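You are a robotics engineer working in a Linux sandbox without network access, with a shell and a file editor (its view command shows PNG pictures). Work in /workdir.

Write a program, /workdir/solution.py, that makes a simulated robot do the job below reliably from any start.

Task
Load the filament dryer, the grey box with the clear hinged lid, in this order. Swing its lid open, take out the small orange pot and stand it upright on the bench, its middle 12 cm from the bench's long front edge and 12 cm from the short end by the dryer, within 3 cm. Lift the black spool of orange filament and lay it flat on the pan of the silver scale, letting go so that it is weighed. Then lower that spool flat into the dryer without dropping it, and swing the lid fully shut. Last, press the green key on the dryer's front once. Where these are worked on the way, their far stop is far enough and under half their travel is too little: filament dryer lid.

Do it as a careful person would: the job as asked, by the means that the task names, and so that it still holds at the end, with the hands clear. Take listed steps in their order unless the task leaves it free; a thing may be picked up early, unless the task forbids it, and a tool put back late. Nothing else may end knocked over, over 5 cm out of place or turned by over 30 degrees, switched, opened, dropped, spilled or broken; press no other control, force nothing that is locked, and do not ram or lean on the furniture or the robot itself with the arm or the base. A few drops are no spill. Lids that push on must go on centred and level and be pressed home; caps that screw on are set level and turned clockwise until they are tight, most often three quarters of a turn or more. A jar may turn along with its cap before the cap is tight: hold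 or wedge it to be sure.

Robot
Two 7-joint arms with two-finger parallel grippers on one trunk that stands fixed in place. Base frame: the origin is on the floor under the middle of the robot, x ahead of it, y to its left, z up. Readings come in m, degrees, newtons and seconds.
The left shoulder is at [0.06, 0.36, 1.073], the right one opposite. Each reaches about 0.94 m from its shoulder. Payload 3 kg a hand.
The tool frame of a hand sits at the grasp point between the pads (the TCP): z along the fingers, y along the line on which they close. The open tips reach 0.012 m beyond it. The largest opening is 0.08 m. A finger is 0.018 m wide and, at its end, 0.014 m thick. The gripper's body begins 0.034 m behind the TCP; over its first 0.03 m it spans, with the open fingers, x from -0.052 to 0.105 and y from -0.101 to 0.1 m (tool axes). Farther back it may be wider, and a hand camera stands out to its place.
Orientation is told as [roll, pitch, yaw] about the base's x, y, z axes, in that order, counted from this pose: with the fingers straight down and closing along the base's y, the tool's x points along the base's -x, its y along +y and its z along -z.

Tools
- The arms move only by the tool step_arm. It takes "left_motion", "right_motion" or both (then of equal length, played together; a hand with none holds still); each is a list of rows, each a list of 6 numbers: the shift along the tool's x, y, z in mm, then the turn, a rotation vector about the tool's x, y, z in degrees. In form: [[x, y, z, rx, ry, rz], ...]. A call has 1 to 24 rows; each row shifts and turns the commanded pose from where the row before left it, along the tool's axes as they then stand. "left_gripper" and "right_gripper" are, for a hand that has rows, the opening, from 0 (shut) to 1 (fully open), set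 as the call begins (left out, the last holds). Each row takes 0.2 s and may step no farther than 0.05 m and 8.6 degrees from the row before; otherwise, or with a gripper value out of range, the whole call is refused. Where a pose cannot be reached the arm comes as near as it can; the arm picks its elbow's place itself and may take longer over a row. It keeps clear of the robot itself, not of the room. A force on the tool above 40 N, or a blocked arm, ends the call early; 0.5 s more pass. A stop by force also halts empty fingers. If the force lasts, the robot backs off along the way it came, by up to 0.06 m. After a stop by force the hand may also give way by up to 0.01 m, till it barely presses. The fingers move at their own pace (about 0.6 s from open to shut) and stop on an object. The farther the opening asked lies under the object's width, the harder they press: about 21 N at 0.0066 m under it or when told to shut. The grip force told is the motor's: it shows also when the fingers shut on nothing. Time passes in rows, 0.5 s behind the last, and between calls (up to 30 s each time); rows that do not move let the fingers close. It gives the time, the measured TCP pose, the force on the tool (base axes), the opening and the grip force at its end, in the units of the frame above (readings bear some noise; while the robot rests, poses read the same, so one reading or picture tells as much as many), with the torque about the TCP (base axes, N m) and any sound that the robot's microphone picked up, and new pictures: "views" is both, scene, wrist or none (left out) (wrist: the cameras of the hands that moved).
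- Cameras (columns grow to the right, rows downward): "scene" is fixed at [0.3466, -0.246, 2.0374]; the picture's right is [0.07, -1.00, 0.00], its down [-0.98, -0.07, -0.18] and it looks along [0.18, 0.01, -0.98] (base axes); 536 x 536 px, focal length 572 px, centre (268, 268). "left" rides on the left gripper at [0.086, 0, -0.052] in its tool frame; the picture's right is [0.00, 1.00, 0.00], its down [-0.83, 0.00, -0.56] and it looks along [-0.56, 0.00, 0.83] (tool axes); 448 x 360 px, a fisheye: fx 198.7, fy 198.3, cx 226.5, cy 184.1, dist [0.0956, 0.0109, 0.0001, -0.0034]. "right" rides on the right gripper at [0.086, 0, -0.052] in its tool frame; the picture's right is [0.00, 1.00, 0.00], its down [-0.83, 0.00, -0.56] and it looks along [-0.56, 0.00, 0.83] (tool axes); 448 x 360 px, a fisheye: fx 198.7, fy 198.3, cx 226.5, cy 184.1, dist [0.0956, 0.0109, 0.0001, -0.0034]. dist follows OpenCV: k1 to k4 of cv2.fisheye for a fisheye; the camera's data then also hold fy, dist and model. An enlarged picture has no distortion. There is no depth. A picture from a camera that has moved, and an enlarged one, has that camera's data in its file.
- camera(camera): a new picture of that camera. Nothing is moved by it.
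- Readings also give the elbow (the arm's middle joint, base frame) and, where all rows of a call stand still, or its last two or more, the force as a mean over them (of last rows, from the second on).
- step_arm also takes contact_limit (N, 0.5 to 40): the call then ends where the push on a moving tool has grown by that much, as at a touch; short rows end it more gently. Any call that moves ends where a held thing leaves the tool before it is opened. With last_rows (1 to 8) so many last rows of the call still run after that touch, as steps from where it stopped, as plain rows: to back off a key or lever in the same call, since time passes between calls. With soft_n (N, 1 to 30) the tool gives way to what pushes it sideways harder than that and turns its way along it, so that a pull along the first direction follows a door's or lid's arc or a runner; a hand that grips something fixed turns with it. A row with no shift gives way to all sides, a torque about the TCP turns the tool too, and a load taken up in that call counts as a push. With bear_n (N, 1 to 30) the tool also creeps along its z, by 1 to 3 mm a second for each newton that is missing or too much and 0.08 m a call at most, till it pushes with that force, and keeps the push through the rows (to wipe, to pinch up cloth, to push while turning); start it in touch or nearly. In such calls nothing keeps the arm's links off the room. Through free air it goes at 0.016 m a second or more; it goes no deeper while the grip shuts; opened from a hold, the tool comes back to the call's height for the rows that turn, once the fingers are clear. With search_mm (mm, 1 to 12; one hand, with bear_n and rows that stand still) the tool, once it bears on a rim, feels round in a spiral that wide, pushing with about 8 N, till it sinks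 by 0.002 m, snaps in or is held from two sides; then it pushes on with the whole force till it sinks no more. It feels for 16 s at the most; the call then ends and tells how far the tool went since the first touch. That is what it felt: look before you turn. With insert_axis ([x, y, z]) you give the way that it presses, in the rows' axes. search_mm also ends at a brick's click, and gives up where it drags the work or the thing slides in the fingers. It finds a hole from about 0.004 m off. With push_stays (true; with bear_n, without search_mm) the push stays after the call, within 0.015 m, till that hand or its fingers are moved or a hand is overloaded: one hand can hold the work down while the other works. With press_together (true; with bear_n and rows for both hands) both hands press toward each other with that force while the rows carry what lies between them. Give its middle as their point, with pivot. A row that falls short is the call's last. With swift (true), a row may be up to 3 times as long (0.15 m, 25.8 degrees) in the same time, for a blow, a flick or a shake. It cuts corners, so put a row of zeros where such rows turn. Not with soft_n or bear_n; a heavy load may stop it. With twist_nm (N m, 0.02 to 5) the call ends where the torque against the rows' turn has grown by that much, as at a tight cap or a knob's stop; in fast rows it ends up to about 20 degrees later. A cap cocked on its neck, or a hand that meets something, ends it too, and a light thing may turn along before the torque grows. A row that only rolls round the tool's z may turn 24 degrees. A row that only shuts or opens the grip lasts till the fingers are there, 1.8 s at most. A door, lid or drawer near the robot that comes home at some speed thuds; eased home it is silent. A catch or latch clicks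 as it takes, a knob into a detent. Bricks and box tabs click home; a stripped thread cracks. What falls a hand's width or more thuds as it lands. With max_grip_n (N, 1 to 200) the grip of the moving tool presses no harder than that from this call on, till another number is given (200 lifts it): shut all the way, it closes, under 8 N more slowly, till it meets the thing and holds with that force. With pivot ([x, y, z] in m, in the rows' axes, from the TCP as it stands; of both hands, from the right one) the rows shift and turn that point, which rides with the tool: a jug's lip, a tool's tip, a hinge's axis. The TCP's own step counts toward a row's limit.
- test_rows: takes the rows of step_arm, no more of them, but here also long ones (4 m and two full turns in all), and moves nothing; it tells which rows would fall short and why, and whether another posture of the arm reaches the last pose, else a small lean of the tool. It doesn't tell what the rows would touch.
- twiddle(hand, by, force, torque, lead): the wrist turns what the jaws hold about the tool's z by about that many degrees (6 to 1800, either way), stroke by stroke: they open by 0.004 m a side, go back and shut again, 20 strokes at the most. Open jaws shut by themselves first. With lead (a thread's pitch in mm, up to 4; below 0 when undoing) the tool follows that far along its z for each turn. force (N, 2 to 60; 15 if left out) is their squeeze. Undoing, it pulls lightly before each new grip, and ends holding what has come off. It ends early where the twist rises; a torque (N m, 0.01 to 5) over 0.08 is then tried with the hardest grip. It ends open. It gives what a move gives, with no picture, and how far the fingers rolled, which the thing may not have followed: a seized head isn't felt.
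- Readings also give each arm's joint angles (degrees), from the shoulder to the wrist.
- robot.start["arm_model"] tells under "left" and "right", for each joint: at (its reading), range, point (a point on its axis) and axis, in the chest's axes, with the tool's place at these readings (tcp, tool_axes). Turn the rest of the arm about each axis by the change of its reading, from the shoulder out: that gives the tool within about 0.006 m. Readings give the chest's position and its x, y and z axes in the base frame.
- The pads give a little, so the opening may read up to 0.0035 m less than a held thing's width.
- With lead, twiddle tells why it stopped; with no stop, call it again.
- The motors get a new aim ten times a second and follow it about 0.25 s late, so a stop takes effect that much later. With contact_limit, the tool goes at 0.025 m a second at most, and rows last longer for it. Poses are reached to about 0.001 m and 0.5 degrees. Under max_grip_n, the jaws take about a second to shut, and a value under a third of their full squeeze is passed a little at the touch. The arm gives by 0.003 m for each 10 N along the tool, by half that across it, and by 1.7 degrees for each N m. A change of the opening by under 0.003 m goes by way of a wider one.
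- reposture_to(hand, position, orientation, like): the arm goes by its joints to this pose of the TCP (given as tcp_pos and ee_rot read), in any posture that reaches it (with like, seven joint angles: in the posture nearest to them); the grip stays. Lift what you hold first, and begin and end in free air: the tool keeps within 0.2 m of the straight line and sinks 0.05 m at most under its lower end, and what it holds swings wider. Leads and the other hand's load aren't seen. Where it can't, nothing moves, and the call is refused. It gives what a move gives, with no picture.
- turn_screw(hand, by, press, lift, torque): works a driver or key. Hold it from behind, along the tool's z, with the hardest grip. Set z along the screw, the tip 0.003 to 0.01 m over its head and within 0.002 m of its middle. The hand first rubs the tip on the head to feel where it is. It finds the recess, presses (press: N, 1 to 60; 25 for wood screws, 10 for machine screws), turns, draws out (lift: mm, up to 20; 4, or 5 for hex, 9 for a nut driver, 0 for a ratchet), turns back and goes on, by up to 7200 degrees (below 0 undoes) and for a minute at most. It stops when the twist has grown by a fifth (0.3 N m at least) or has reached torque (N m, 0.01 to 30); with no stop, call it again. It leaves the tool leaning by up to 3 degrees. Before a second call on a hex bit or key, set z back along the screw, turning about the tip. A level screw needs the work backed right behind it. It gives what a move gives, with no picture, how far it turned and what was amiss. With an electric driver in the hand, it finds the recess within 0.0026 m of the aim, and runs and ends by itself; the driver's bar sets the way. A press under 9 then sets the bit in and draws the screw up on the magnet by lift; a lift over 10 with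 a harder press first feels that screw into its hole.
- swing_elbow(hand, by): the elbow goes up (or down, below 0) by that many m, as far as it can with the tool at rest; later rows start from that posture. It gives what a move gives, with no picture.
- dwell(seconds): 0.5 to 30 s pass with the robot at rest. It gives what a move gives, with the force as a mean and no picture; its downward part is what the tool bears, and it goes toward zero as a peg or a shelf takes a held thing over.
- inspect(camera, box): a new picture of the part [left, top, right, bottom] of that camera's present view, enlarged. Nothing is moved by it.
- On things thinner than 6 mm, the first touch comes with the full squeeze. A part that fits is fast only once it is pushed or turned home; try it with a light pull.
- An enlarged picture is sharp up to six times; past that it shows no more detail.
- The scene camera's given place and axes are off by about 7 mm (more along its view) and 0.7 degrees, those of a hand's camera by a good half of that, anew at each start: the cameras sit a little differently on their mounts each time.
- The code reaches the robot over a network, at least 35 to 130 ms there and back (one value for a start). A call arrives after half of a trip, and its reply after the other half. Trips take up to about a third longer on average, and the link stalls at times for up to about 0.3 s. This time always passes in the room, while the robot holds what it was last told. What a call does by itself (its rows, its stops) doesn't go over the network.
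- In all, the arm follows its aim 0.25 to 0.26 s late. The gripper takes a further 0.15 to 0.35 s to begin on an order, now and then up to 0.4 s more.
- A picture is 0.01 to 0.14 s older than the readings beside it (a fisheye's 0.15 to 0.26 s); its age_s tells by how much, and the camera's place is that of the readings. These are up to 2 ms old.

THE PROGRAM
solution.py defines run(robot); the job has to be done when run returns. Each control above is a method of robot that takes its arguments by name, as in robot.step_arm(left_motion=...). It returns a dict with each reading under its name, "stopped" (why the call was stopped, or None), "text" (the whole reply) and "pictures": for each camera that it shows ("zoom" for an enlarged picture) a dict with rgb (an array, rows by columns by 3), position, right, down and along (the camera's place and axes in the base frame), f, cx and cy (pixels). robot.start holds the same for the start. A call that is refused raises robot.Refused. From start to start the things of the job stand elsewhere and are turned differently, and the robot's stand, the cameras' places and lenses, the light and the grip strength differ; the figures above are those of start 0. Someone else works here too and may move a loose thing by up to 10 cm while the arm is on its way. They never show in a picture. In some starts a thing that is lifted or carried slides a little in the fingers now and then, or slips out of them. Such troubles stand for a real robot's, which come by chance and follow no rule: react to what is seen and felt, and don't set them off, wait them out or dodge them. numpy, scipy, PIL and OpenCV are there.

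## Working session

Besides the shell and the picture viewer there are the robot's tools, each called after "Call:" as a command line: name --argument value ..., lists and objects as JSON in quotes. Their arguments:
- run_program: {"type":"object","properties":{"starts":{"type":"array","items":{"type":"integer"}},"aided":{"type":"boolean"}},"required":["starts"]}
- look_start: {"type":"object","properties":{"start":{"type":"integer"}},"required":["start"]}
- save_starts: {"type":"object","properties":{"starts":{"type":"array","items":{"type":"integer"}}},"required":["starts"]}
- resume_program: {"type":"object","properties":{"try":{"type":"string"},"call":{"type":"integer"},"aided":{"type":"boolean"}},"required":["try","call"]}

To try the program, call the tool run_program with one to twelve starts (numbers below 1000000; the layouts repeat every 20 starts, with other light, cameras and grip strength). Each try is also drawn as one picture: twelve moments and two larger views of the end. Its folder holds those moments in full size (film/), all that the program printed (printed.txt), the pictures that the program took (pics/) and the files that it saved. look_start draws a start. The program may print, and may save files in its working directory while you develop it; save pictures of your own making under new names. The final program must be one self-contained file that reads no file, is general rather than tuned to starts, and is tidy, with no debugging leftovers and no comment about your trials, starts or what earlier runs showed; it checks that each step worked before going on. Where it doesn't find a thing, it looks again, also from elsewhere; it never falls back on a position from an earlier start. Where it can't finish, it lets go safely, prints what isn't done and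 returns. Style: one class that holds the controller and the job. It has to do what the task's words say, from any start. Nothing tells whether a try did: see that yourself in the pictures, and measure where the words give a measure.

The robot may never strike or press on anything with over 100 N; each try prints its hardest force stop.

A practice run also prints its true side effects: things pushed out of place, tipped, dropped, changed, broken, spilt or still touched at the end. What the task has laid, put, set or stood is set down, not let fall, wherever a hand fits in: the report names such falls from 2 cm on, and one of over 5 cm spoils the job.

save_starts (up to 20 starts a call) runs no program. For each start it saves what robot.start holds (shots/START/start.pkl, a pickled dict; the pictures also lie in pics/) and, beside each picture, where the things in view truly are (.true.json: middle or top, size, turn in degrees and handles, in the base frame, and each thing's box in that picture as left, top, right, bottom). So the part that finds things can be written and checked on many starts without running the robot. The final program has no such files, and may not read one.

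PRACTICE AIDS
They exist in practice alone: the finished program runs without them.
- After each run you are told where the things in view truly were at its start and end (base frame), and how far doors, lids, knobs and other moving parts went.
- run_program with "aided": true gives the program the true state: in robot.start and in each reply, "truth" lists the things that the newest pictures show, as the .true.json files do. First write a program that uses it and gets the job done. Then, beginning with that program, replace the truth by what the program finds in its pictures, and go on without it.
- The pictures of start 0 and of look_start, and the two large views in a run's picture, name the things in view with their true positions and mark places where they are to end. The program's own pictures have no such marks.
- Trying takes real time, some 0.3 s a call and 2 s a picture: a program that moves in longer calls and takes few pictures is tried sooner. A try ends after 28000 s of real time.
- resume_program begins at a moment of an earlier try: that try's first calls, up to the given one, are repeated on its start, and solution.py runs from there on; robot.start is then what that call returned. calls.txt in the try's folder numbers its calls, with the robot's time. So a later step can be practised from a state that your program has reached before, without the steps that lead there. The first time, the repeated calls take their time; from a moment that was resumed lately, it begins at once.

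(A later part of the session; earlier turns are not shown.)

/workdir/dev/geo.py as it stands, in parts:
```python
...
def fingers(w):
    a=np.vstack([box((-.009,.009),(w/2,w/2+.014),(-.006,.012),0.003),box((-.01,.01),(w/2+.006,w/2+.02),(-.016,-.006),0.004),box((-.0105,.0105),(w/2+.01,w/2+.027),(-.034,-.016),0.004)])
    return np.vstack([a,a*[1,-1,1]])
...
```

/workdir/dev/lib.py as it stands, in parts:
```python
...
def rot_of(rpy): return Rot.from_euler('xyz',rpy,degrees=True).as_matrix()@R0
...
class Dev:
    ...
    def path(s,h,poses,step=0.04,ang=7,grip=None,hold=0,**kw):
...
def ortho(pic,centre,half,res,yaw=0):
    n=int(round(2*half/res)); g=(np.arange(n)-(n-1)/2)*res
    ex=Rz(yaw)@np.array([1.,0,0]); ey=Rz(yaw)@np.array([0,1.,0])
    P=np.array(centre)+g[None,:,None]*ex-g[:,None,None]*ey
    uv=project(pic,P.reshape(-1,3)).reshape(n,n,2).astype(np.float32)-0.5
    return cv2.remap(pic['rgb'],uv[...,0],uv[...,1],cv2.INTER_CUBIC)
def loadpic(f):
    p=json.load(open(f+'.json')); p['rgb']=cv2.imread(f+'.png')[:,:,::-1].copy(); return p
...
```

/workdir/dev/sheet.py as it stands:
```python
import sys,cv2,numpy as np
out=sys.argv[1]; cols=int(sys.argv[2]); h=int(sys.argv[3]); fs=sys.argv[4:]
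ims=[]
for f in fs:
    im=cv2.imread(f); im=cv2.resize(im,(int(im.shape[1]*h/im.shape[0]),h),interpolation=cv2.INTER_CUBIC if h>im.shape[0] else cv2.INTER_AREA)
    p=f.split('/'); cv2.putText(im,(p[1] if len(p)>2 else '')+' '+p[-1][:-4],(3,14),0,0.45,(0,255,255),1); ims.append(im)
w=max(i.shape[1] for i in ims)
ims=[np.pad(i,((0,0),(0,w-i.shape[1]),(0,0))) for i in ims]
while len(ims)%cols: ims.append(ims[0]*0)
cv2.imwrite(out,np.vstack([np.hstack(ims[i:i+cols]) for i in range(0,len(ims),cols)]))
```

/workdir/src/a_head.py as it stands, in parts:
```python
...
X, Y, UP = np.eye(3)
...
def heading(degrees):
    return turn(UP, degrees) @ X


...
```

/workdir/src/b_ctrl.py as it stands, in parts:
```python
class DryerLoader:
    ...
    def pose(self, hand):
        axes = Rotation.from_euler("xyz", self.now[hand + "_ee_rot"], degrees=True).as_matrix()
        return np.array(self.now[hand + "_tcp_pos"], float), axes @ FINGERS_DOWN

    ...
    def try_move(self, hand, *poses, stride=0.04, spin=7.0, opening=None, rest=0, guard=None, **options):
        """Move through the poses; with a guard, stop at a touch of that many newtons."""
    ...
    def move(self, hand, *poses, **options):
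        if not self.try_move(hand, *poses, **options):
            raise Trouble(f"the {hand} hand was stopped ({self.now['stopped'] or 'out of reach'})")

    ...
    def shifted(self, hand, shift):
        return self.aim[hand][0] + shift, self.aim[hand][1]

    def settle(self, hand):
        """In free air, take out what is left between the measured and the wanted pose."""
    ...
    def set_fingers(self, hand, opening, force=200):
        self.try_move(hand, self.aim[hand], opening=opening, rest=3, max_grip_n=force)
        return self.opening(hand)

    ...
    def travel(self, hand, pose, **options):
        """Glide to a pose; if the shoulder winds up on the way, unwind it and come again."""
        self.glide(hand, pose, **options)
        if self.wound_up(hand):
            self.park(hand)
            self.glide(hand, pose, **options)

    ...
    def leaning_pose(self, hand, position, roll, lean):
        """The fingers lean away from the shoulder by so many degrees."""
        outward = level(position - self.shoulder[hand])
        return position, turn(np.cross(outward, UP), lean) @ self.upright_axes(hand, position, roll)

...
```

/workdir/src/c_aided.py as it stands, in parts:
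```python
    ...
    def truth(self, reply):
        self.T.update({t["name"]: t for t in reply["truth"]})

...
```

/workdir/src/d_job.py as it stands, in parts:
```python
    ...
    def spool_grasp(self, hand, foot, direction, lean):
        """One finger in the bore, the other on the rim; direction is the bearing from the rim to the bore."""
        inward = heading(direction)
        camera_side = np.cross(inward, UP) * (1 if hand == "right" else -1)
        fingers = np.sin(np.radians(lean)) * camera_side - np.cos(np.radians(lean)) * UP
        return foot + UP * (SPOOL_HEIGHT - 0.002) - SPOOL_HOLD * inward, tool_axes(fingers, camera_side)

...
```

```bash
cd /workdir; cut -c1-200 runs/013_start13/printed.txt | head -14; grep -h "carry_spool>set_fingers" runs/*/log.txt | cut -c1-170; python3 dev/sheet.py dev/s.png 4 448 runs/004_start13/pics/*zoom.png runs/002_start13/pics/004_zoom.png runs/002_start13/pics/007_zoom.png runs/005_start13/pics/009_zoom.png
```

```text
[ 0.     0.    73.127]
l t 3.4 at [0.5456, 0.2115, 0.8696] err [ 2.8 -2.1  4.6] [-0.2 -0.1  0.2] F [0.3, -0.5, 1.3] T [0.04, -0.05, 0.01] op 0.08 0.1 q [20, 13, -3, 136, 2, 31, 89] 
l t 4.1 at [0.5415, 0.2146, 0.8634] err [ 1.6 -1.1  3. ] [-0.2 -0.2  0.1] F [-0.5, 0.4, -0.1] T [0.0, -0.01, -0.05] op 0.08 0.1 q [20, 13, -3, 137, 2, 30, 89] 
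l t 4.9 at [0.5423, 0.2133, 0.8636] err [ 1.1 -1.3  1.6] [-0.2 -0.2  0.1] F [-0.3, 0.0, 0.4] T [0.02, -0.01, 0.0] op 0.08 0.1 q [20, 13, -3, 137, 2, 30, 89] 
l t 7.4 at [0.5404, 0.2143, 0.8218] err [-0.8 -0.3  0.8] [-0.2 -0.2  0.1] F [0.7, 0.0, -0.3] T [0.0, 0.04, 0.03] op 0.08 0.0 q [20, 19, -3, 137, 3, 24, 88] 
l t 9.1 at [0.5393, 0.2141, 0.8215] err [-1.9 -0.5  0.5] [-0.2 -0.4 -0.1] F [-1.9, -0.1, 6.2] T [0.1, 0.93, -0.19] op 0.0731 28.9 q [20, 19, -3, 137, 3, 24, 88] 
l t 11.6 at [0.539, 0.2162, 0.8616] err [-2.2  1.6  0.6] [ 0.2  0.2 -0. ] F [-0.1, 0.9, -9.3] T [0.15, 0.56, 0.01] op 0.073 28.8 q [21, 13, -4, 137, 2, 30, 89] 
up ([0.599, 0.199, 0.832], 139.0, 1, [0.798, 0.866])
l t 27.2 at [0.5391, 0.2162, 0.8617]  F [-0.8, -0.2, -9.9] T [0.18, 0.56, 0.01] op 0.073 28.9 q [21, 13, -4, 137, 2, 30, 89] 
wait ([0.599, 0.199, 0.832], 139.0, 1, [0.798, 0.866])
l t 42.8 at [0.5391, 0.2162, 0.8617]  F [-0.2, 0.0, -9.8] T [0.18, 0.55, 0.02] op 0.073 29.2 q [21, 13, -4, 137, 2, 30, 89] 
wait ([0.599, 0.199, 0.832], 139.0, 1, [0.798, 0.866])
l t 48.2 at [0.7618, -0.0119, 0.8728] err [-0.6 -0.8 -0.2] [-0.  -0.1 -0.3] F [-0.4, 0.4, -10.8] T [0.25, 0.49, -0.04] op 0.073 29.0 q [28, 63, 0, 49, 0, 68, 90] 
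over ([0.817, -0.04, 0.843], 128.0, 1, [0.809, 0.877])
60 weigh_spool>carry_spool>set_fingers step_arm r t=114.2 p=[0.5598, 0.1498, 0.8223] F=[1.8, 0.9, 0.0] T=[-0.6, 0.27, 0.05] w=0.0732/29.0 q=[29, 49, 20, 85, -21, 49, -79]
69 weigh_spool>carry_spool>set_fingers step_arm r t=129.1 p=[0.7612, -0.0661, 0.8402] F=[0.1, -0.4, -0.5] T=[-0.02, 0.01, 0.03] w=0.08/0.0 q=[13, 56, 15, 69, -15, 57, -84
83 load_spool>carry_spool>set_fingers step_arm r t=151.9 p=[0.7596, -0.0644, 0.8414] F=[-1.5, -2.2, 2.0] T=[0.03, 0.32, 0.01] w=0.0733/29.2 q=[13, 56, 15, 69, -15, 58, -8
92 load_spool>carry_spool>set_fingers step_arm r t=171.9 p=[0.8432, -0.4315, 0.8562] F=[-0.1, -0.4, 0.3] T=[-0.03, -0.02, 0.02] w=0.08/0.0 q=[-10, 61, 8, 55, -8, 64, -87]
64 weigh_spool>carry_spool>set_fingers step_arm l t=118.9 p=[0.6945, 0.3384, 0.8232] F=[0.4, -0.4, -0.7] T=[-0.09, -0.02, -0.04] w=0.0739/36.9 q=[15, 36, -14, 108, 14, 38
72 weigh_spool>carry_spool>set_fingers step_arm l t=133.5 p=[0.7629, -0.0108, 0.842] F=[-0.1, -0.3, 0.4] T=[-0.05, -0.03, 0.01] w=0.0799/0.1 q=[30, 66, -5, 47, 5, 67, -91
87 load_spool>carry_spool>set_fingers step_arm r t=160.9 p=[0.7612, -0.0649, 0.8397] F=[1.5, 1.8, -0.1] T=[-0.26, 0.48, -0.01] w=0.0738/37.5 q=[-130, -65, 136, 66, 44, 65
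94 load_spool>carry_spool>set_fingers step_arm r t=179.2 p=[0.843, -0.4316, 0.8545] F=[0.3, -0.1, 0.6] T=[0.03, 0.0, 0.03] w=0.0802/0.2 q=[-162, -72, 131, 52, 49, 73, -10
65 weigh_spool>carry_spool>set_fingers step_arm r t=115.7 p=[0.4979, 0.0646, 0.8222] F=[0.1, 0.2, -0.2] T=[-0.01, -0.1, -0.05] w=0.0727/21.0 q=[31, 32, 14, 114, -13, 35, 
69 weigh_spool>carry_spool>set_fingers step_arm l t=124.4 p=[0.6947, 0.3393, 0.8217] F=[-11.1, -1.9, 22.9] T=[0.19, 0.41, 0.14] w=0.0736/36.2 q=[20, 37, -19, 107, 18, 38,
78 weigh_spool>carry_spool>set_fingers step_arm l t=140.1 p=[0.7622, -0.0118, 0.8401] F=[0.9, 0.0, -0.5] T=[-0.01, -0.04, 0.0] w=0.0799/0.0 q=[32, 66, -9, 48, 9, 67, -92]
92 load_spool>carry_spool>set_fingers step_arm r t=166.7 p=[0.7603, -0.0668, 0.8401] F=[-2.7, -1.4, 0.2] T=[0.15, -0.5, -0.08] w=0.0738/36.6 q=[15, 55, 12, 69, -11, 56, -
99 load_spool>carry_spool>set_fingers step_arm r t=184.2 p=[0.8431, -0.433, 0.8557] F=[0.9, -0.5, -0.3] T=[0.02, 0.01, -0.01] w=0.08/0.2 q=[-8, 61, 5, 55, -5, 64, -88] 
```

View /workdir/dev/s.png

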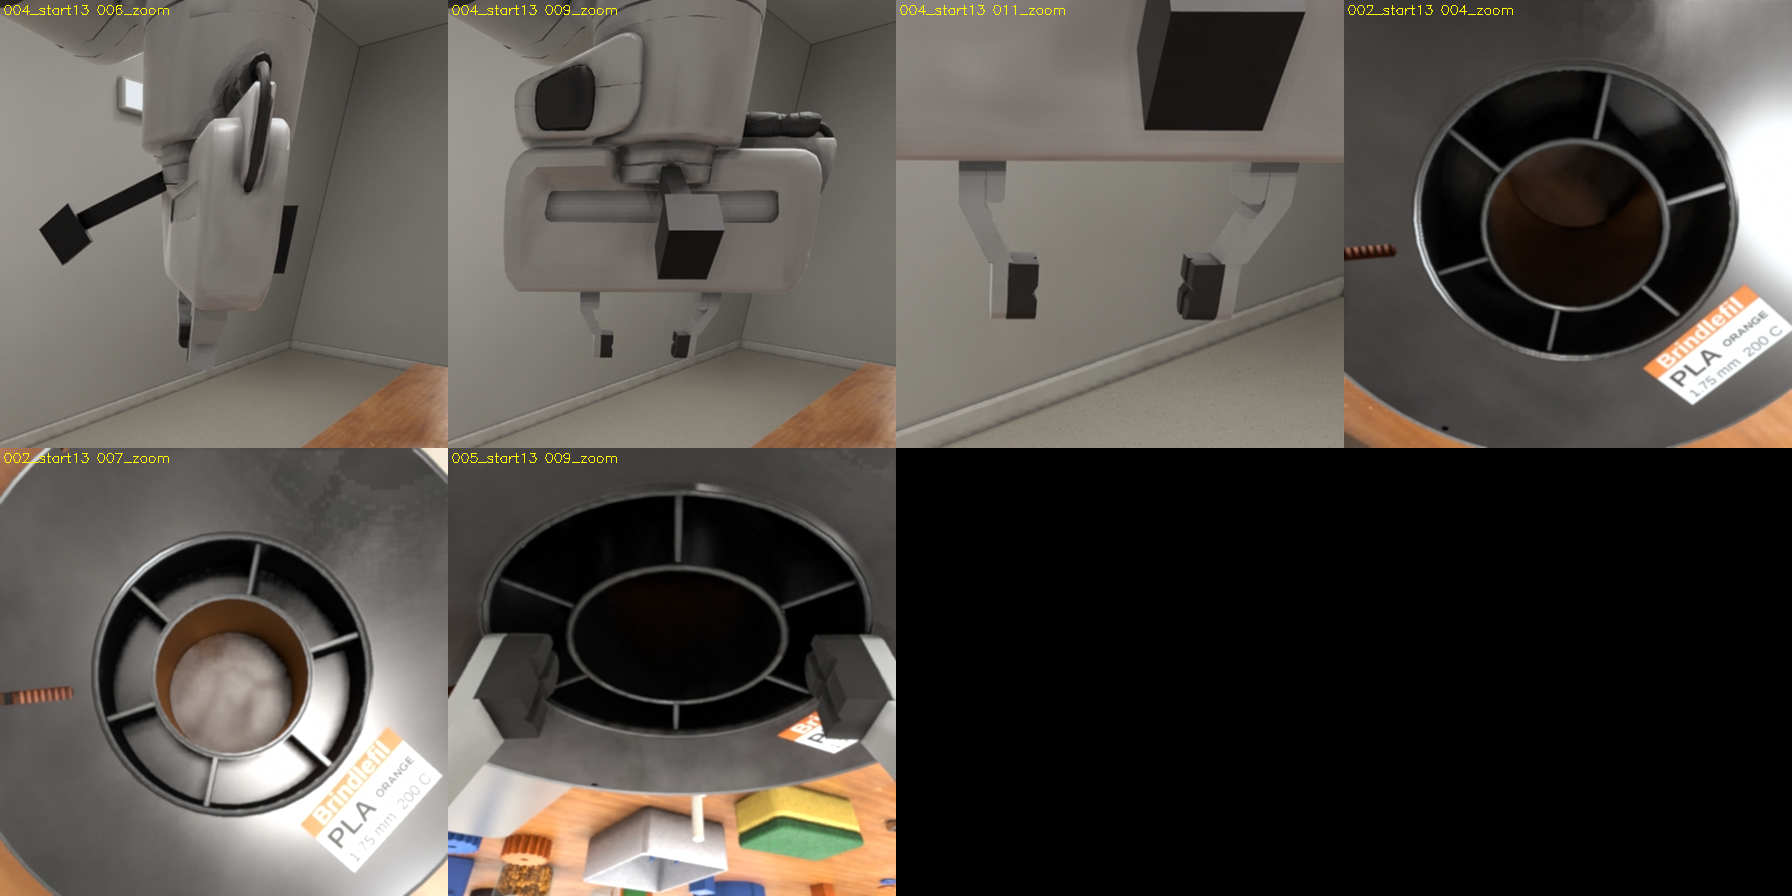

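```bash
cd /workdir; cat > dev/e31.py <<'E'

def run(robot):
    s=DryerLoader(robot); s.bench_z=0.76; h='right'; SP='part-used orange filament spool'
    def sp():
        t={t['name']:t for t in robot.camera(camera=h)['truth']}.get(SP)
        return t
    def show(tag,t=True):
        n=s.now; t=sp() if t else None
        print(tag,n[h+'_tcp_pos'],'F',n[h+'_ft_force'],'T',n[h+'_torque'],'w',n[h+'_opening'],n[h+'_finger_force'],n['stopped'] or '',t and (t['centre'],t['tilt']))
        return t
    def foot(): return np.array(sp()['centre'])*[1,1,0]+0.76*UP
    # inside grasp
    for depth in (0.017,0.012,0.022):
        f=foot(); pose=s.leaning_pose(h,f+UP*(0.065+0.012-depth),90,0)
        s.move(h,(pose[0]+0.035*UP,pose[1]),opening=0.0); s.settle(h)
        s.try_move(h,pose,guard=4); show('in',False)
        s.set_fingers(h,0.08); show('spread')
        s.try_move(h,s.shifted(h,0.02*UP),stride=0.005,rest=3); show('up')
        s.now=robot.dwell(seconds=5); show('dwell')
        s.try_move(h,s.shifted(h,-0.02*UP),stride=0.005,guard=5); s.set_fingers(h,0.0); show('let go')
        s.move(h,s.shifted(h,0.04*UP),stride=0.01)
    for depth in (0.002,0.005):
        f=foot(); g=s.spool_grasp(h,f,45,0); g=(g[0]-UP*(depth-0.002),g[1])
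        s.move(h,(g[0]+0.035*UP,g[1]),opening=0.08); s.settle(h)
        s.try_move(h,g,guard=4); show('rim',False)
        s.set_fingers(h,0.0); show('shut')
        s.try_move(h,s.shifted(h,0.02*UP),stride=0.003,rest=3); show('up')
        s.now=robot.dwell(seconds=5); show('dwell')
        s.try_move(h,s.shifted(h,-0.02*UP),stride=0.005,guard=5); s.set_fingers(h,0.08); show('let go')
        s.move(h,s.shifted(h,0.04*UP),stride=0.01)
E
cat src/a_head.py src/b_ctrl.py src/c_aided.py src/d_job.py dev/e31.py > solution.py
```

```text
(no output)
```

Call:
resume_program --try "029_start0" --call 62 --aided true

```text
start 0: the program ran to its end; ended at 220 s after 71 calls; force stops 0; side effects: none; picture: runs/030_start0/film.png
truly, at the start (base frame, m): filament dryer lid middle [0.866, -0.47, 0.879], turned to -0.0 degrees (shut 0.0, open 100.0); printed desiccant pot middle [0.842, -0.445, 0.824], turned -135.0 degrees; bench front strip top [0.969, 0.516, 0.76], turned -135.0 degrees; part-used orange filament spool middle [0.543, 0.109, 0.792], turned 171.0 degrees; kitchen scale pan top [0.783, -0.076, 0.778], turned -135.0 degrees; filament dryer well top [0.87, -0.474, 0.794], turned -135.0 degrees; filament dryer key middle [0.716, -0.422, 0.823], slid to -0.0 (shut 0.0, open 0.003)
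truly, at the end (base frame, m): filament dryer lid middle [0.96, -0.564, 1.0], turned to 84.3 degrees (shut 0.0, open 100.0); printed desiccant pot middle [0.376, -0.064, 0.79], turned -166.0 degrees; bench front strip top [0.969, 0.516, 0.76], turned -135.0 degrees; part-used orange filament spool middle [0.539, 0.108, 0.792], turned 173.0 degrees; kitchen scale pan top [0.783, -0.076, 0.778], turned -135.0 degrees; filament dryer well top [0.87, -0.474, 0.794], turned -135.0 degrees; filament dryer key middle [0.716, -0.422, 0.823], slid to -0.0 (shut 0.0, open 0.003); kitchen scale tare button middle [0.671, -0.042, 0.779], slid to -0.0 (shut 0.0, open 0.002); printed knob middle [0.622, -0.099, 0.772], turned -33.0 degrees; kitchen scale middle [0.771, -0.063, 0.769], turned -135.0 degrees; cleaning cloth middle [0.552, -0.247, 0.763], its own corners [[0.545, -0.14, 0.761], [0.54, -0.144, 0.763], [0.543, -0.146, 0.764], [0.548, -0.147, 0.766]], 27% lying open; printed test axle middle [0.82, 0.127, 0.782], turned -135.0 degrees; marker pen middle [0.702, -0.322, 0.769], turned 51.0 degrees
truly, parts that move: filament dryer lid turns from 0 (shut) to 100 (open) degrees: -0 at the start, -0 to 84.3 on the way, 84.3 at the end; filament dryer key slides from 0 (shut) to 3 (open) mm: -0 at the start, -0 to -0 on the way, -0 at the end; kitchen scale tare button slides from 0 (shut) to 2 (open) mm: -0 at the start, -0 to -0 on the way, -0 at the end
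2], 0)
up [0.5421, 0.1098, 0.8379] F [-0.1, -0.3, -9.1] T [0.01, 0.01, 0.03] w 0.0257 0.0  ([0.543, 0.109, 0.81], 0)
dwell [0.5422, 0.1092, 0.8379] F [-0.3, -0.4, -9.3] T [0.0, -0.01, 0.01] w 0.0257 0.1  ([0.543, 0.108, 0.81], 0)
let go [0.5427, 0.1098, 0.8202] F [0.3, 0.5, 0.4] T [0.04, -0.01, -0.02] w 0.0 16.3  ([0.543, 0.109, 0.792], 0)
in [0.5422, 0.1094, 0.8251] F [0.0, -0.8, -0.5] T [0.0, -0.04, -0.04] w 0.0 16.9  None
spread [0.5422, 0.1095, 0.8252] F [0.1, -0.6, 0.3] T [-0.02, 0.04, 0.03] w 0.0255 0.0  ([0.543, 0.108, 0.792], 0)
up [0.5422, 0.1086, 0.8415] F [-0.7, -0.5, -10.2] T [0.03, 0.02, -0.01] w 0.0255 0.1  ([0.543, 0.107, 0.809], 0)
dwell [0.5433, 0.1091, 0.8419] F [0.2, -0.1, -9.4] T [0.01, 0.05, 0.02] w 0.0255 0.1  ([0.544, 0.108, 0.809], 0)
let go [0.5432, 0.1094, 0.8255] F [0.0, -0.4, 0.1] T [0.01, -0.03, -0.03] w 0.0002 16.5  ([0.544, 0.108, 0.792], 0)
in [0.5444, 0.1072, 0.8143] F [0.5, 0.7, 0.0] T [0.01, -0.03, 0.01] w 0.0002 16.3  None
spread [0.5442, 0.1076, 0.8154] F [-0.6, -0.3, 2.6] T [0.1, -0.07, -0.05] w 0.0155 0.1  ([0.544, 0.108, 0.792], 0)
up [0.5447, 0.1079, 0.831] F [0.0, 1.0, -8.9] T [0.02, 0.05, 0.0] w 0.0256 0.1  ([0.544, 0.109, 0.803], 0)
dwell [0.5444, 0.1079, 0.8313] F [0.3, 0.0, -9.0] T [-0.05, -0.01, -0.04] w 0.0257 0.2  ([0.544, 0.109, 0.804], 0)
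let go [0.5442, 0.1077, 0.8198] F [0.9, -0.7, 0.2] T [-0.02, 0.01, 0.02] w 0.0001 14.7  ([0.544, 0.109, 0.792], 0)
rim [0.498, 0.0647, 0.8236] F [0.1, 0.4, 0.3] T [0.0, 0.01, 0.01] w 0.0797 0.1  None
shut [0.4987, 0.0639, 0.8224] F [0.0, -1.3, -0.7] T [0.1, -0.19, -0.1] w 0.073 21.2  ([0.542, 0.109, 0.793], 0)
up [0.4995, 0.0634, 0.843] F [-0.5, 0.2, -7.4] T [-0.09, 0.16, 0.04] w 0.0727 21.0  ([0.54, 0.106, 0.803], 6)
dwell [0.4995, 0.0632, 0.843] F [-0.2, -0.5, -6.7] T [-0.19, 0.18, 0.05] w 0.0727 20.5  ([0.54, 0.106, 0.803], 6)
let go [0.4993, 0.0631, 0.8412] F [0.2, 0.6, -0.8] T [0.01, 0.03, -0.03] w 0.0801 0.1  ([0.543, 0.11, 0.792], 0)
rim [0.4978, 0.0648, 0.8211] F [-0.7, -0.6, 0.2] T [-0.02, -0.02, -0.02] w 0.0801 0.1  None
shut [0.498, 0.0647, 0.8213] F [-0.2, -1.1, 2.9] T [0.02, -0.11, -0.09] w 0.0732 21.2  ([0.542, 0.109, 0.792], 0)
up [0.4979, 0.0641, 0.8405] F [0.2, 0.3, -7.8] T [-0.24, 0.23, 0.0] w 0.0731 20.7  ([0.539, 0.107, 0.802], 6)
dwell [0.4976, 0.0642, 0.841] F [0.6, 0.5, -8.5] T [-0.23, 0.25, 0.03] w 0.073 20.7  ([0.538, 0.107, 0.803], 6)
let go [0.4974, 0.0647, 0.8394] F [-0.2, -0.1, -0.4] T [0.02, 0.0, -0.01] w 0.08 0.1  ([0.539, 0.108, 0.792], 0)
```

```bash
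cd /workdir; cat > dev/e32.py <<'E'

def run(robot):
    s=DryerLoader(robot); s.bench_z=0.76; h='right'; SP='part-used orange filament spool'
    out=open('out.txt','w')
    def sp():
        return {t['name']:t for t in robot.camera(camera=h)['truth']}.get(SP)
    def show(tag,t=True):
        n=s.now; t=sp() if t else None
        print(tag,n[h+'_tcp_pos'],'F',n[h+'_ft_force'],'T',n[h+'_torque'],'w',n[h+'_opening'],n['stopped'] or '',t and (np.round((np.array(t['centre'])-n[h+'_tcp_pos'])*1000).tolist(),t['tilt']),[round(v) for v in n[h+'_joint angles']],file=out,flush=True)
        return t
    def foot(): return np.array(sp()['centre'])*[1,1,0]+0.76*UP
    for lean,depth in ((20,0.002),(28,0.001),(20,-0.002),(12,0.003)):
        f=foot(); pose=s.leaning_pose(h,f+UP*(0.065-depth),180,lean)
        s.travel(h,(pose[0]+0.035*UP,pose[1]),opening=0.0); s.settle(h)
        s.try_move(h,pose,guard=4); show(f'in {lean} {depth}',False)
        s.set_fingers(h,0.08); show('spread')
        s.try_move(h,s.shifted(h,0.02*UP),stride=0.005,rest=3); show('up')
        s.now=robot.dwell(seconds=10); show('dwell')
        a=s.aim[h]
        for k in range(2):
            s.try_move(h,(a[0]+0.045*UP,a[1]),a,(a[0]+0.045*heading(45),a[1]),a,(a[0]+0.045*heading(-45),a[1]),a,stride=0.05,rest=3); show('shaken')
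        s.try_move(h,s.shifted(h,-0.025*UP),stride=0.005,guard=5); show('down',False); s.set_fingers(h,0.0); show('let go')
        s.move(h,s.shifted(h,0.04*UP),stride=0.01)
E
cat src/a_head.py src/b_ctrl.py src/c_aided.py src/d_job.py dev/e32.py > solution.py
```

```text
(no output)
```

Call:
resume_program --try "029_start0" --call 62 --aided true

```text
start 0: the program ran to its end; ended at 252 s after 75 calls; force stops 0; side effects: none; picture: runs/031_start0/film.png
truly, at the start (base frame, m): filament dryer lid middle [0.866, -0.47, 0.879], turned to -0.0 degrees (shut 0.0, open 100.0); printed desiccant pot middle [0.842, -0.445, 0.824], turned -135.0 degrees; bench front strip top [0.969, 0.516, 0.76], turned -135.0 degrees; part-used orange filament spool middle [0.543, 0.109, 0.792], turned 171.0 degrees; kitchen scale pan top [0.783, -0.076, 0.778], turned -135.0 degrees; filament dryer well top [0.87, -0.474, 0.794], turned -135.0 degrees; filament dryer key middle [0.716, -0.422, 0.823], slid to -0.0 (shut 0.0, open 0.003)
truly, at the end (base frame, m): filament dryer lid middle [0.96, -0.564, 1.0], turned to 84.3 degrees (shut 0.0, open 100.0); printed desiccant pot middle [0.376, -0.064, 0.79], turned -166.0 degrees; bench front strip top [0.969, 0.516, 0.76], turned -135.0 degrees; part-used orange filament spool middle [0.6, 0.096, 0.792], turned 174.0 degrees; kitchen scale pan top [0.783, -0.076, 0.778], turned -135.0 degrees; filament dryer well top [0.87, -0.474, 0.794], turned -135.0 degrees; filament dryer key middle [0.716, -0.422, 0.823], slid to -0.0 (shut 0.0, open 0.003); kitchen scale tare button middle [0.671, -0.042, 0.779], slid to -0.0 (shut 0.0, open 0.002); printed knob middle [0.622, -0.099, 0.772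], turned -33.0 degrees; printed test axle middle [0.82, 0.127, 0.782], turned -135.0 degrees; kitchen scale middle [0.771, -0.063, 0.769], turned -135.0 degrees; cleaning cloth middle [0.552, -0.247, 0.763], its own corners [[0.545, -0.14, 0.761], [0.54, -0.144, 0.763], [0.543, -0.146, 0.764], [0.548, -0.147, 0.766]], 27% lying open; sponge middle [0.912, 0.205, 0.776]; slipped failed print middle [0.934, 0.073, 0.774], turned -135.0 degrees; top pedestal drawer middle [0.631, -0.037, 0.503], slid to 0.0 (shut 0.0, open 0.455); scrap tray middle [0.976, 0.057, 0.777], turned -45.0 degrees
truly, parts that move: filament dryer lid turns from 0 (shut) to 100 (open) degrees: -0 at the start, -0 to 84.3 on the way, 84.3 at the end; filament dryer key slides from 0 (shut) to 3 (open) mm: -0 at the start, -0 to -0 on the way, -0 at the end; kitchen scale tare button slides from 0 (shut) to 2 (open) mm: -0 at the start, -0 to -0 on the way, -0 at the end; top pedestal drawer slides from 0 (shut) to 455 (open) mm: 0 at the start, 0 to 0 on the way, 0 at the end
```

```bash
cd /workdir; cut -c1-330 runs/031_start0/out.txt; python3 dev/sheet.py dev/s.png 4 360 $(ls runs/031_start0/pics/*right.png | tail -n 28 | head -n 8)
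```

```text
in 20 0.002 [0.5432, 0.1083, 0.824] F [0.4, 0.2, -0.6] T [-0.01, 0.0, -0.03] w 0.0  None [27, 38, 16, 111, -32, 14, -156]
spread [0.542, 0.1085, 0.8229] F [0.2, 0.1, 0.0] T [-0.04, 0.02, 0.03] w 0.0255  ([1.0, 1.0, -31.0], 0) [26, 38, 16, 112, -33, 13, -156]
up [0.5426, 0.1084, 0.8408] F [0.4, -0.2, -9.4] T [0.0, 0.0, -0.03] w 0.0256  ([0.0, 1.0, -31.0], 0) [25, 36, 18, 112, -32, 15, -157]
dwell [0.543, 0.1086, 0.8408] F [-0.7, -0.1, -9.2] T [-0.01, 0.03, 0.01] w 0.0259  ([1.0, 0.0, -31.0], 1) [24, 36, 18, 112, -33, 15, -157]
shaken [0.5439, 0.1085, 0.8399] F [-0.5, 0.0, -10.5] T [-0.06, 0.01, -0.01] w 0.026  ([0.0, 1.0, -31.0], 1) [25, 37, 18, 112, -32, 15, -158]
shaken [0.5428, 0.108, 0.8402] F [-0.3, 0.9, -9.7] T [-0.01, 0.02, -0.02] w 0.0263  ([0.0, 1.0, -31.0], 1) [25, 36, 17, 112, -32, 15, -157]
down [0.5434, 0.1096, 0.8236] F [-1.2, 1.0, -0.9] T [-0.04, -0.01, 0.01] w 0.0264 stopped in row 6 (right hand): the force on the tool changed by as much as was asked; the commanded pose now lies on the row's line, as far along as the tool got None [26, 38, 16, 111, -33, 14, -156]
let go [0.5427, 0.1087, 0.8232] F [1.1, 0.2, -0.5] T [-0.04, -0.02, 0.0] w 0.0  ([0.0, 2.0, -31.0], 0) [26, 38, 16, 111, -33, 13, -156]
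in 28 0.001 [0.5431, 0.1108, 0.8237] F [-0.8, 0.5, 0.3] T [0.01, -0.05, -0.01] w 0.0  None [33, 38, 6, 114, -40, 1, -147]
spread [0.5429, 0.111, 0.8242] F [0.2, -0.9, 3.2] T [-0.05, 0.0, 0.0] w 0.024  ([0.0, 0.0, -32.0], 0) [33, 38, 6, 114, -40, 1, -147]
up [0.5441, 0.1114, 0.8403] F [-0.2, -1.1, -9.8] T [0.02, -0.01, 0.02] w 0.024  ([-0.0, -0.0, -31.0], 0) [31, 36, 9, 114, -40, 3, -148]
dwell [0.5436, 0.1106, 0.8399] F [-0.7, -0.7, -9.1] T [0.03, -0.03, 0.02] w 0.0249  ([-1.0, 0.0, -32.0], 0) [31, 36, 9, 114, -41, 3, -147]
shaken [0.5438, 0.1109, 0.8406] F [0.7, -0.2, -9.2] T [-0.05, 0.0, 0.03] w 0.025  ([0.0, 0.0, -32.0], 1) [30, 36, 10, 114, -40, 4, -148]
shaken [0.542, 0.1117, 0.8396] F [0.2, 0.3, -10.5] T [-0.01, 0.04, 0.0] w 0.0249  ([0.0, 0.0, -33.0], 1) [31, 36, 9, 114, -40, 3, -148]
down [0.5428, 0.112, 0.8246] F [-0.8, -1.0, -0.6] T [0.0, -0.01, 0.02] w 0.0251 stopped in row 6 (right hand): the force on the tool changed by as much as was asked; the commanded pose now lies on the row's line, as far along as the tool got None [33, 38, 7, 113, -41, 2, -146]
let go [0.5426, 0.111, 0.825] F [-0.7, -0.8, 0.4] T [-0.03, 0.03, 0.01] w 0.0001  ([-1.0, 2.0, -33.0], 0) [32, 38, 7, 114, -41, 2, -146]
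in 20 -0.002 [0.5425, 0.1124, 0.8279] F [-0.2, -1.4, 0.4] T [0.01, 0.0, -0.03] w 0.0001  None [24, 39, 18, 110, -36, 15, -154]
spread [0.5425, 0.1126, 0.8268] F [-0.9, 0.3, 0.3] T [0.02, 0.02, -0.01] w 0.026  ([-0.0, 0.0, -35.0], 0) [24, 39, 18, 110, -36, 15, -154]
up [0.5432, 0.1128, 0.8444] F [-0.3, -0.3, -8.7] T [-0.01, -0.02, 0.0] w 0.0261  ([-0.0, 0.0, -34.0], 0) [23, 37, 20, 111, -35, 16, -155]
dwell [0.5431, 0.113, 0.8445] F [-0.5, -0.1, -9.2] T [0.01, -0.06, 0.0] w 0.0266  ([1.0, 0.0, -34.0], 0) [22, 37, 20, 111, -36, 17, -154]
shaken [0.5439, 0.1139, 0.8446] F [-0.3, 0.3, -10.0] T [0.0, 0.01, 0.0] w 0.0264  ([1.0, 1.0, -35.0], 1) [22, 37, 20, 111, -35, 17, -155]
shaken [0.544, 0.1134, 0.8444] F [-0.8, 0.8, -8.9] T [0.0, 0.01, 0.0] w 0.0264  ([0.0, 1.0, -34.0], 1) [23, 37, 20, 111, -35, 17, -155]
down [0.5437, 0.1138, 0.8271] F [-1.6, -1.5, -0.8] T [0.53, 0.1, 0.1] w 0.0266 stopped in row 6 (right hand): the force on the tool changed by as much as was asked; the commanded pose now lies on the row's line, as far along as the tool got None [24, 39, 19, 110, -36, 16, -154]
let go [0.5428, 0.1128, 0.8272] F [-0.2, 0.4, -0.6] T [0.02, 0.01, -0.01] w 0.0  ([0.0, 1.0, -35.0], 0) [24, 39, 19, 110, -37, 15, -154]
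in 12 0.003 [0.543, 0.1152, 0.839] F [-0.4, 0.6, 0.9] T [0.01, 0.01, 0.02] w 0.0 stopped in row 1 (right hand): the force on the tool changed by as much as was asked; the commanded pose now lies on the row's line, as far along as the tool got None [20, 40, 25, 106, -31, 29, -160]
spread [0.5431, 0.1136, 0.8388] F [0.4, 1.2, 0.2] T [-0.02, -0.01, 0.0] w 0.0801  ([57.0, -18.0, -47.0], 0) [20, 39, 25, 106, -31, 29, -160]
up [0.5427, 0.1138, 0.8585] F [0.4, 0.0, 0.6] T [0.0, 0.01, 0.04] w 0.0801  ([57.0, -18.0, -66.0], 0) [19, 37, 27, 106, -30, 30, -160]
dwell [0.5427, 0.1138, 0.8585] F [-0.6, 0.3, -0.5] T [-0.02, -0.02, -0.03] w 0.0801  ([57.0, -18.0, -66.0], 0) [19, 37, 27, 106, -30, 30, -160]
shaken [0.5429, 0.1144, 0.8565] F [0.1, -0.2, 0.6] T [0.01, -0.02, 0.03] w 0.0801  ([57.0, -18.0, -64.0], 0) [18, 38, 28, 106, -31, 30, -160]
shaken [0.5433, 0.1139, 0.857] F [0.4, -0.6, -0.1] T [0.0, 0.01, -0.02] w 0.0801  ([57.0, -18.0, -65.0], 0) [18, 38, 27, 106, -31, 30, -160]
down [0.5431, 0.1146, 0.8386] F [0.5, -0.4, 1.0] T [0.0, 0.03, 0.0] w 0.0801 stopped in row 6 (right hand): the force on the tool changed by as much as was asked; the commanded pose now lies on the row's line, as far along as the tool got None [19, 40, 26, 106, -32, 29, -159]
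let go [0.5431, 0.1141, 0.8389] F [0.7, -0.3, -0.2] T [-0.02, -0.02, -0.04] w 0.0  ([57.0, -18.0, -47.0], 0) [19, 40, 26, 106, -32, 29, -160]
```

View /workdir/dev/s.png

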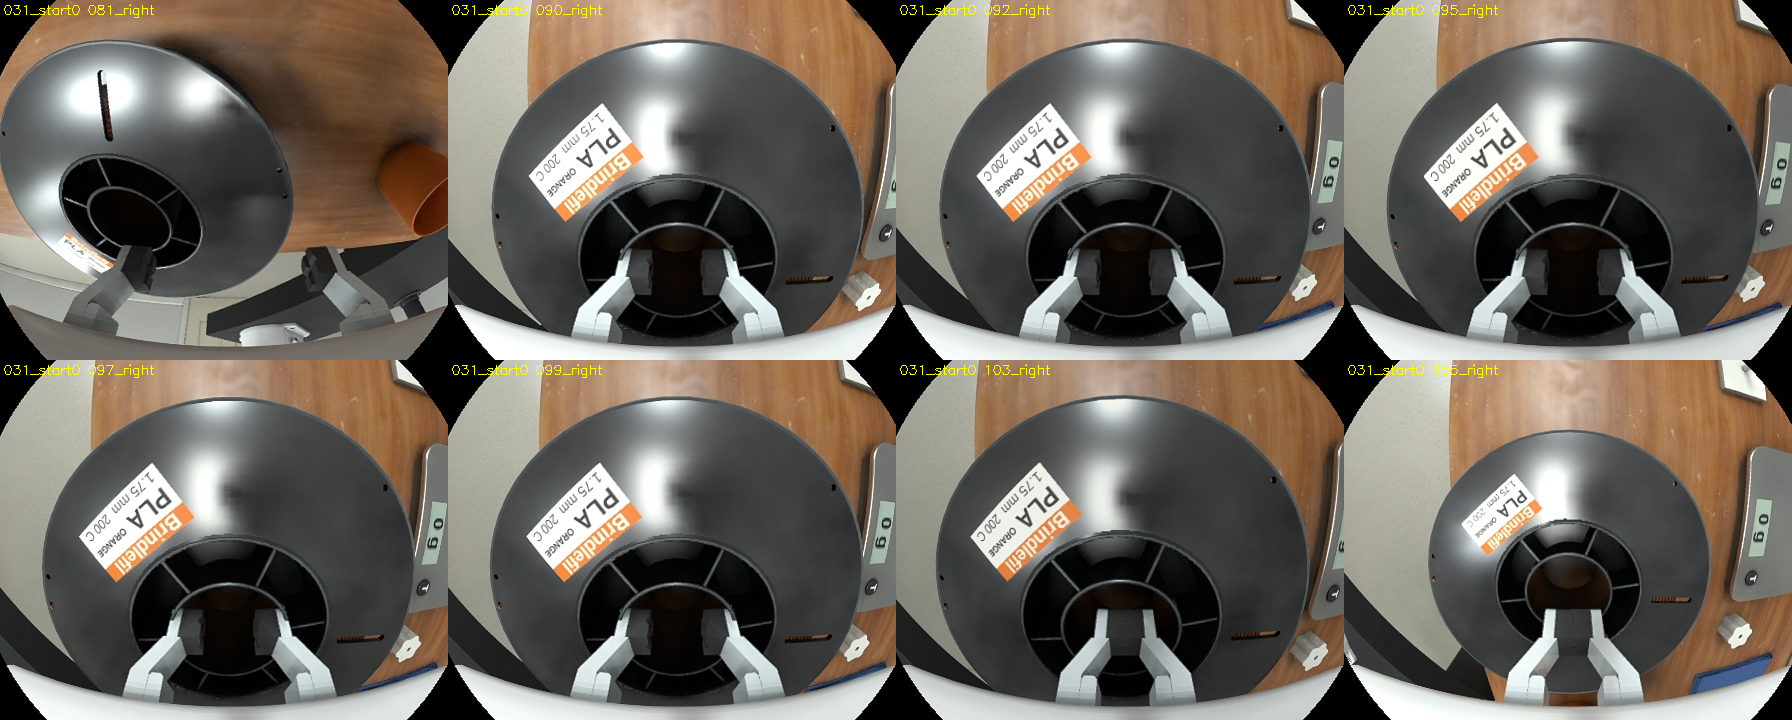

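```bash
cd /workdir; cat > dev/d.py <<'E'
import sys; sys.path.insert(0,'/workdir/dev')
from vis import *
import re,os
def load_run(run):
    """pictures in order with truth and caller"""
    T=json.load(open(f'/workdir/runs/{run}/truth.json'))
    fs=sorted(f[:-4] for f in glob.glob(f'/workdir/runs/{run}/pics/*.png'))
    out=[]; k=0; hand=None
    for f in fs:
        p=loadpic(f); p['name']=os.path.basename(f); cam=p['name'][4:]
        if p['name'][:3]=='000': p['st']=['start']; p['T']={}
        else:
            if k>=len(T): break
            p['st']=T[k][1]; p['T']={t['name']:t for t in T[k][2]}; k+=1
        if cam!='zoom': hand=cam
        p['hand']=hand
        if hand!='scene':
            A=np.column_stack([p['right'],p['down'],p['along']]); M=view_of(CAM)['axes']
            p['tool_axes']=Rot.from_matrix(A@M.T).as_matrix(); p['tcp']=np.array(p['position'])-p['tool_axes']@CAM['position']
        out.append(p)
    return out
def corrected(p,err):
    v=view_of(p); R=Rot.from_rotvec(p['tool_axes']@err[3:]).as_matrix()
    v['position']=p['tcp']+R@(v['position']-p['tcp']+p['tool_axes']@err[:3]); v['axes']=R@v['axes']
    v['right'],v['down'],v['along']=v['axes'].T
    return v
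if __name__=='__main__':
    for i in range(0,20,3):
        s=pickle.load(open(f'/workdir/shots/{i}/start.pkl','rb'))
        for h in ('left','right'):
            p=s['pictures'][h]; R=rot_of(s[h+'_ee_rot']); print(i,h,R.T@(np.array(p['position'])-s[h+'_tcp_pos']),R.T@p['along'],p['f'],p['cx'],p['cy'],p['dist'],p['rgb'].shape)
    for run in ['029_start14','029_start0','029_start19','027_start9','014_start13']:
        try: P=load_run(run)
        except Exception as e: print(run,e); continue
        for h in ('left','right'):
            print(run,h,[ (finger_shift(p,fingers(t=0.0087))[0][0]*1000).round(1) for p in P[:10] if p['hand']==h])
E
python3 dev/d.py
```

```text
0 left [ 0.0861  0.0011 -0.0522] [-0.5616  0.0007  0.8274] 198.7 226.5 184.1 [ 0.0956  0.0109  0.0001 -0.0034] (360, 448, 3)
0 right [ 0.0862 -0.0016 -0.0514] [-0.5613  0.0012  0.8276] 198.7 226.5 184.1 [ 0.0956  0.0109  0.0001 -0.0034] (360, 448, 3)
3 left [ 0.0865  0.0009 -0.0522] [-0.5638  0.001   0.826 ] 198.7 226.5 184.1 [ 0.0956  0.0109  0.0001 -0.0034] (360, 448, 3)
3 right [ 0.0861 -0.0013 -0.0511] [-0.5636  0.0012  0.8261] 198.7 226.5 184.1 [ 0.0956  0.0109  0.0001 -0.0034] (360, 448, 3)
6 left [ 0.0863 -0.0012 -0.0522] [-0.5623 -0.0004  0.827 ] 198.7 226.5 184.1 [ 0.0956  0.0109  0.0001 -0.0034] (360, 448, 3)
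6 right [ 0.0869  0.0009 -0.0513] [-0.5621 -0.0004  0.827 ] 198.7 226.5 184.1 [ 0.0956  0.0109  0.0001 -0.0034] (360, 448, 3)
9 left [ 0.0858  0.0007 -0.0523] [-0.5617 -0.0011  0.8274] 198.7 226.5 184.1 [ 0.0956  0.0109  0.0001 -0.0034] (360, 448, 3)
9 right [ 0.0869 -0.001  -0.0509] [-0.5617 -0.0011  0.8274] 198.7 226.5 184.1 [ 0.0956  0.0109  0.0001 -0.0034] (360, 448, 3)
12 left [ 0.0875  0.0001 -0.0523] [-0.5627  0.0005  0.8267] 198.7 226.5 184.1 [ 0.0956  0.0109  0.0001 -0.0034] (360, 448, 3)
12 right [ 0.0848  0.0002 -0.0511] [-0.5628  0.0006  0.8266] 198.7 226.5 184.1 [ 0.0956  0.0109  0.0001 -0.0034] (360, 448, 3)
15 left [ 0.0851  0.0011 -0.0522] [-0.5612 -0.0012  0.8277] 198.7 226.5 184.1 [ 0.0956  0.0109  0.0001 -0.0034] (360, 448, 3)
15 right [ 0.0876 -0.0012 -0.0509] [-0.5609 -0.001   0.8279] 198.7 226.5 184.1 [ 0.0956  0.0109  0.0001 -0.0034] (360, 448, 3)
18 left [ 0.0864  0.0011 -0.0522] [-0.5622 -0.0007  0.827 ] 198.7 226.5 184.1 [ 0.0956  0.0109  0.0001 -0.0034] (360, 448, 3)
18 right [ 0.0862 -0.0013 -0.0511] [-0.5623 -0.0006  0.827 ] 198.7 226.5 184.1 [ 0.0956  0.0109  0.0001 -0.0034] (360, 448, 3)
029_start14 left [array([-0.1, -4.1, -0.8]), array([-0.1, -4.1, -0.7]), array([-0.1, -4.1, -0.8]), array([-0.1, -4.2, -0.8])]
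029_start14 right [array([0.1, 5.3, 6.3]), array([0.1, 5.3, 6.2]), array([0.1, 5.2, 6.3]), array([0.1, 5.2, 6.3])]
029_start0 left [array([ 1.3, -1.3,  3.3]), array([ 1.2, -1.4,  3.4]), array([ 1.2, -1.4,  3.4]), array([ 1.2, -1.4,  3.4])]
029_start0 right [array([ 0.4,  1.5, -1.6]), array([ 0.4,  1.5, -1.7]), array([ 0.4,  1.4, -1.6]), array([ 0.4,  1.4, -1.6])]
029_start19 left [array([6.9, 0.8, 0. ]), array([6.9, 0.8, 0.1]), array([6.9, 0.8, 0.1]), array([6.8, 0.7, 0.1])]
029_start19 right [array([ 1.9, -0.4,  0.2]), array([ 1.9, -0.4,  0.1]), array([ 1.8, -0.5,  0.2]), array([ 1.9, -0.5,  0.2])]
027_start9 left [array([6.7, 2.3, 0.8]), array([6.7, 2.2, 1. ]), array([6.7, 2.2, 1. ]), array([6.6, 2.1, 1. ])]
027_start9 right [array([ 1. , -1.7, -2.8]), array([ 1. , -1.7, -2.8]), array([ 0.9, -1.7, -2.8]), array([ 1. , -1.7, -2.8])]
014_start13 left [array([ 8.4,  1.7, -8.8]), array([ 8.4,  1.6, -8.8]), array([ 8.4,  1.6, -8.8]), array([ 8.4,  1.6, -8.8])]
014_start13 right [array([-1.9,  2.4,  9.8]), array([-1.8,  2.4,  9.7]), array([-1.7,  2.4,  9.8]), array([-1.8,  2.3,  9.8])]
```

```bash
cd /workdir; cat > dev/t1.py <<'E'
from d import *
run='029_start14'
P=load_run(run); T=json.load(open(f'/workdir/runs/{run}/truth.json')); L=open(f'/workdir/runs/{run}/log.txt').read().split('\n')
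for p,t in zip(P[3:],T):
    if p['hand']=='scene' or 'zoom' in p['name']: continue
    l=[x for x in L[:t[0]] if ' p=[' in x][-1]
    if l.split()[3]!=p['hand'][0]: continue
    tcp=np.array(eval(re.search(r'p=(\[.*?\])',l)[1])); d=p['tcp']-tcp
    print(p['name'],tcp,(d*1000).round(1),(p['tool_axes'].T@d*1000).round(1))
E
cd dev; python3 t1.py; grep -n -i "tcp_pos" ../runs/014_start13/printed.txt | head -3
```

```text
003_right [ 0.4789 -0.2203  1.1023] [-0.4 -1.5 -0.4] [ 1.4 -0.8  0.6]
007_right [ 0.6196 -0.2601  1.0733] [-0.7 -1.5 -0.6] [1.1 1.3 0.1]
010_right [ 0.6599 -0.201   1.0933] [-0.6 -1.1 -0.6] [-0.8  1.   0.5]
016_right [ 0.7881 -0.3526  1.0616] [-0.8 -1.5 -0.5] [1.6 0.1 0.6]
020_right [ 0.7686 -0.3802  1.0576] [-0.9 -1.4 -0.2] [-0.1  1.7 -0.1]
027_right [ 0.7911 -0.3239  0.9137] [-1.  -1.1 -0.4] [-1.5 -0.2  0.3]
046_right [ 0.8445 -0.5533  1.0496] [-0.8 -1.1 -1. ] [-1.   1.4  0.3]
049_right [ 0.7857 -0.3818  0.9935] [-0.8 -1.5 -0.5] [-0.1  1.7  0.3]
053_right [ 0.8771 -0.4106  0.8858] [-0.7 -1.  -0.5] [-0.7  1.1  0.4]
059_right [ 0.7494 -0.2848  0.9372] [-0.4 -0.5  0.2] [-0.3  0.5 -0.2]
063_right [ 0.4102 -0.0278  0.8469] [-0.5 -1.5 -0.5] [0.4 1.5 0.6]
069_right [ 0.3836 -0.0174  0.9897] [-0.7 -1.2 -0.8] [-1.2  0.8  0.7]
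073_right [ 0.7019 -0.0603  0.978 ] [-0.9 -1.6 -0.7] [-0.9  1.7 -0. ]
078_left [0.6862 0.3138 1.0025] [0.7 1.  0.7] [ 1.2 -0.6 -0.3]
083_left [0.6941 0.3392 0.8581] [0.7 1.  0.8] [ 1.   0.7 -0.8]
088_left [0.6946 0.3397 0.8693] [0.6 1.4 0.6] [ 1.4  0.6 -0.6]
094_left [ 0.7624 -0.0116  0.8673] [0.8 1.1 0.6] [ 1.4  0.1 -0.6]
100_left [ 0.7096 -0.017   0.9981] [0.7 1.  0.8] [ 1.1 -0.9 -0.4]
106_right [ 0.7092 -0.0547  1.0022] [-0.8 -1.2 -0.5] [-0.8  1.3 -0.1]
111_right [ 0.7596 -0.0661  0.8756] [-0.5 -1.4 -0.3] [1.1 1.  0.3]
116_right [ 0.7582 -0.0652  0.9498] [-0.8 -1.6 -0.9] [1.2 1.4 0.9]
119_right [ 0.8416 -0.432   0.9494] [-0.3 -1.5 -0.4] [1.5 0.2 0.4]
125_right [ 0.7996 -0.3997  1.0134] [-0.9 -1.1 -0.7] [-0.5  1.5  0.3]
129_right [ 0.7695 -0.3805  1.0571] [-0.7 -1.1 -0.4] [-0.2  1.4  0.2]
133_right [ 0.8384 -0.5455  1.0367] [-0.9 -1.  -0.8] [-0.8  1.3  0.1]
156_right [ 0.7689 -0.3809  1.0567] [-0.5 -1.3 -0.2] [0.2 1.4 0.1]
163_right [ 0.7672 -0.3675  0.8911] [-1.  -0.9 -1.2] [ 0.8 -1.3  0.8]
167_right [ 0.7676 -0.3666  0.8879] [-1.2 -1.  -0.9] [ 0.7 -1.5  0.6]
171_right [ 0.7685 -0.3812  1.0543] [-0.5 -1.1 -0.2] [0.1 1.3 0.1]
```

```bash
cd /workdir/dev; python3 - <<'E'
s=open('vis.py').read()
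s=s.replace("down=[-0.829,0,-0.559],along=[-0.559,0,0.829]","down=[-0.8271,0,-0.5621],along=[-0.5621,0,0.8271]")
open('vis.py','w').write(s)
s=open('d.py').read()
s=s.replace("out=[]; k=0; hand=None","out=[]; k=0; hand=None; L=open(f'/workdir/runs/{run}/log.txt').read().split('\\n'); off={'left':[],'right':[]}")
s=s.replace("""        out.append(p)
    return out""","""            if p['st']!=['start']:
                l=[x for x in L[:T[k-1][0]] if ' p=[' in x][-1]
                if l.split()[3]==hand[0]: off[hand].append(p['tcp']-eval(re.search(r'p=(\\[.*?\\])',l)[1]))
        out.append(p)
    for h in off: off[h]=np.median(off[h],0) if off[h] else -np.median(off['right'],0)
    for p in out:
        if p['hand']!='scene': p['tcp']=p['tcp']-off[p['hand']]; p['position']=np.array(p['position'])-off[p['hand']]
    return out
def shift_of(P,h,t=0.0087):
    return -np.median([finger_shift(p,fingers(t=t))[0][0] for p in P[:10] if p['hand']==h],0)
WELL={0:(0.8698,-0.4736),9:(0.9052,-0.5090),13:(0.9052,-0.4383),14:(0.9052,-0.4383),19:(0.9052,-0.4383)}
def well(run): return np.array([*WELL[int(run.split('start')[1])],0.76])""")
open('d.py','w').write(s)
E
cat > t2.py <<'E'
from d import *
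run='029_start14'; P=load_run(run); e=np.r_[shift_of(P,'right'),0,0,0]; print(e)
Z_=[p for p in P if p['name'] in('017_zoom','021_zoom','050_zoom')]
rows=[]
for z in (0.106,0.06):
    r=[]
    for p in Z_:
        im=ortho(corrected(p,e),well(run)+[0,0,z]+Rz(45)@[0,0.015,0],0.165,0.0005,45)
        for k in np.arange(-0.15,0.16,0.05):
            c=int(330+k/0.0005); cv2.line(im,(c,0),(c,8),(255,255,0)); c=int(330-(k-0.015)/0.0005); cv2.line(im,(0,c),(8,c),(255,255,0))
        r.append(im)
    rows.append(np.hstack(r))
cv2.imwrite('s.png',np.vstack(rows)[:,:,::-1])
E
python3 t2.py
```

```text
[ 0.0001 -0.0053 -0.006   0.      0.      0.    ]
```

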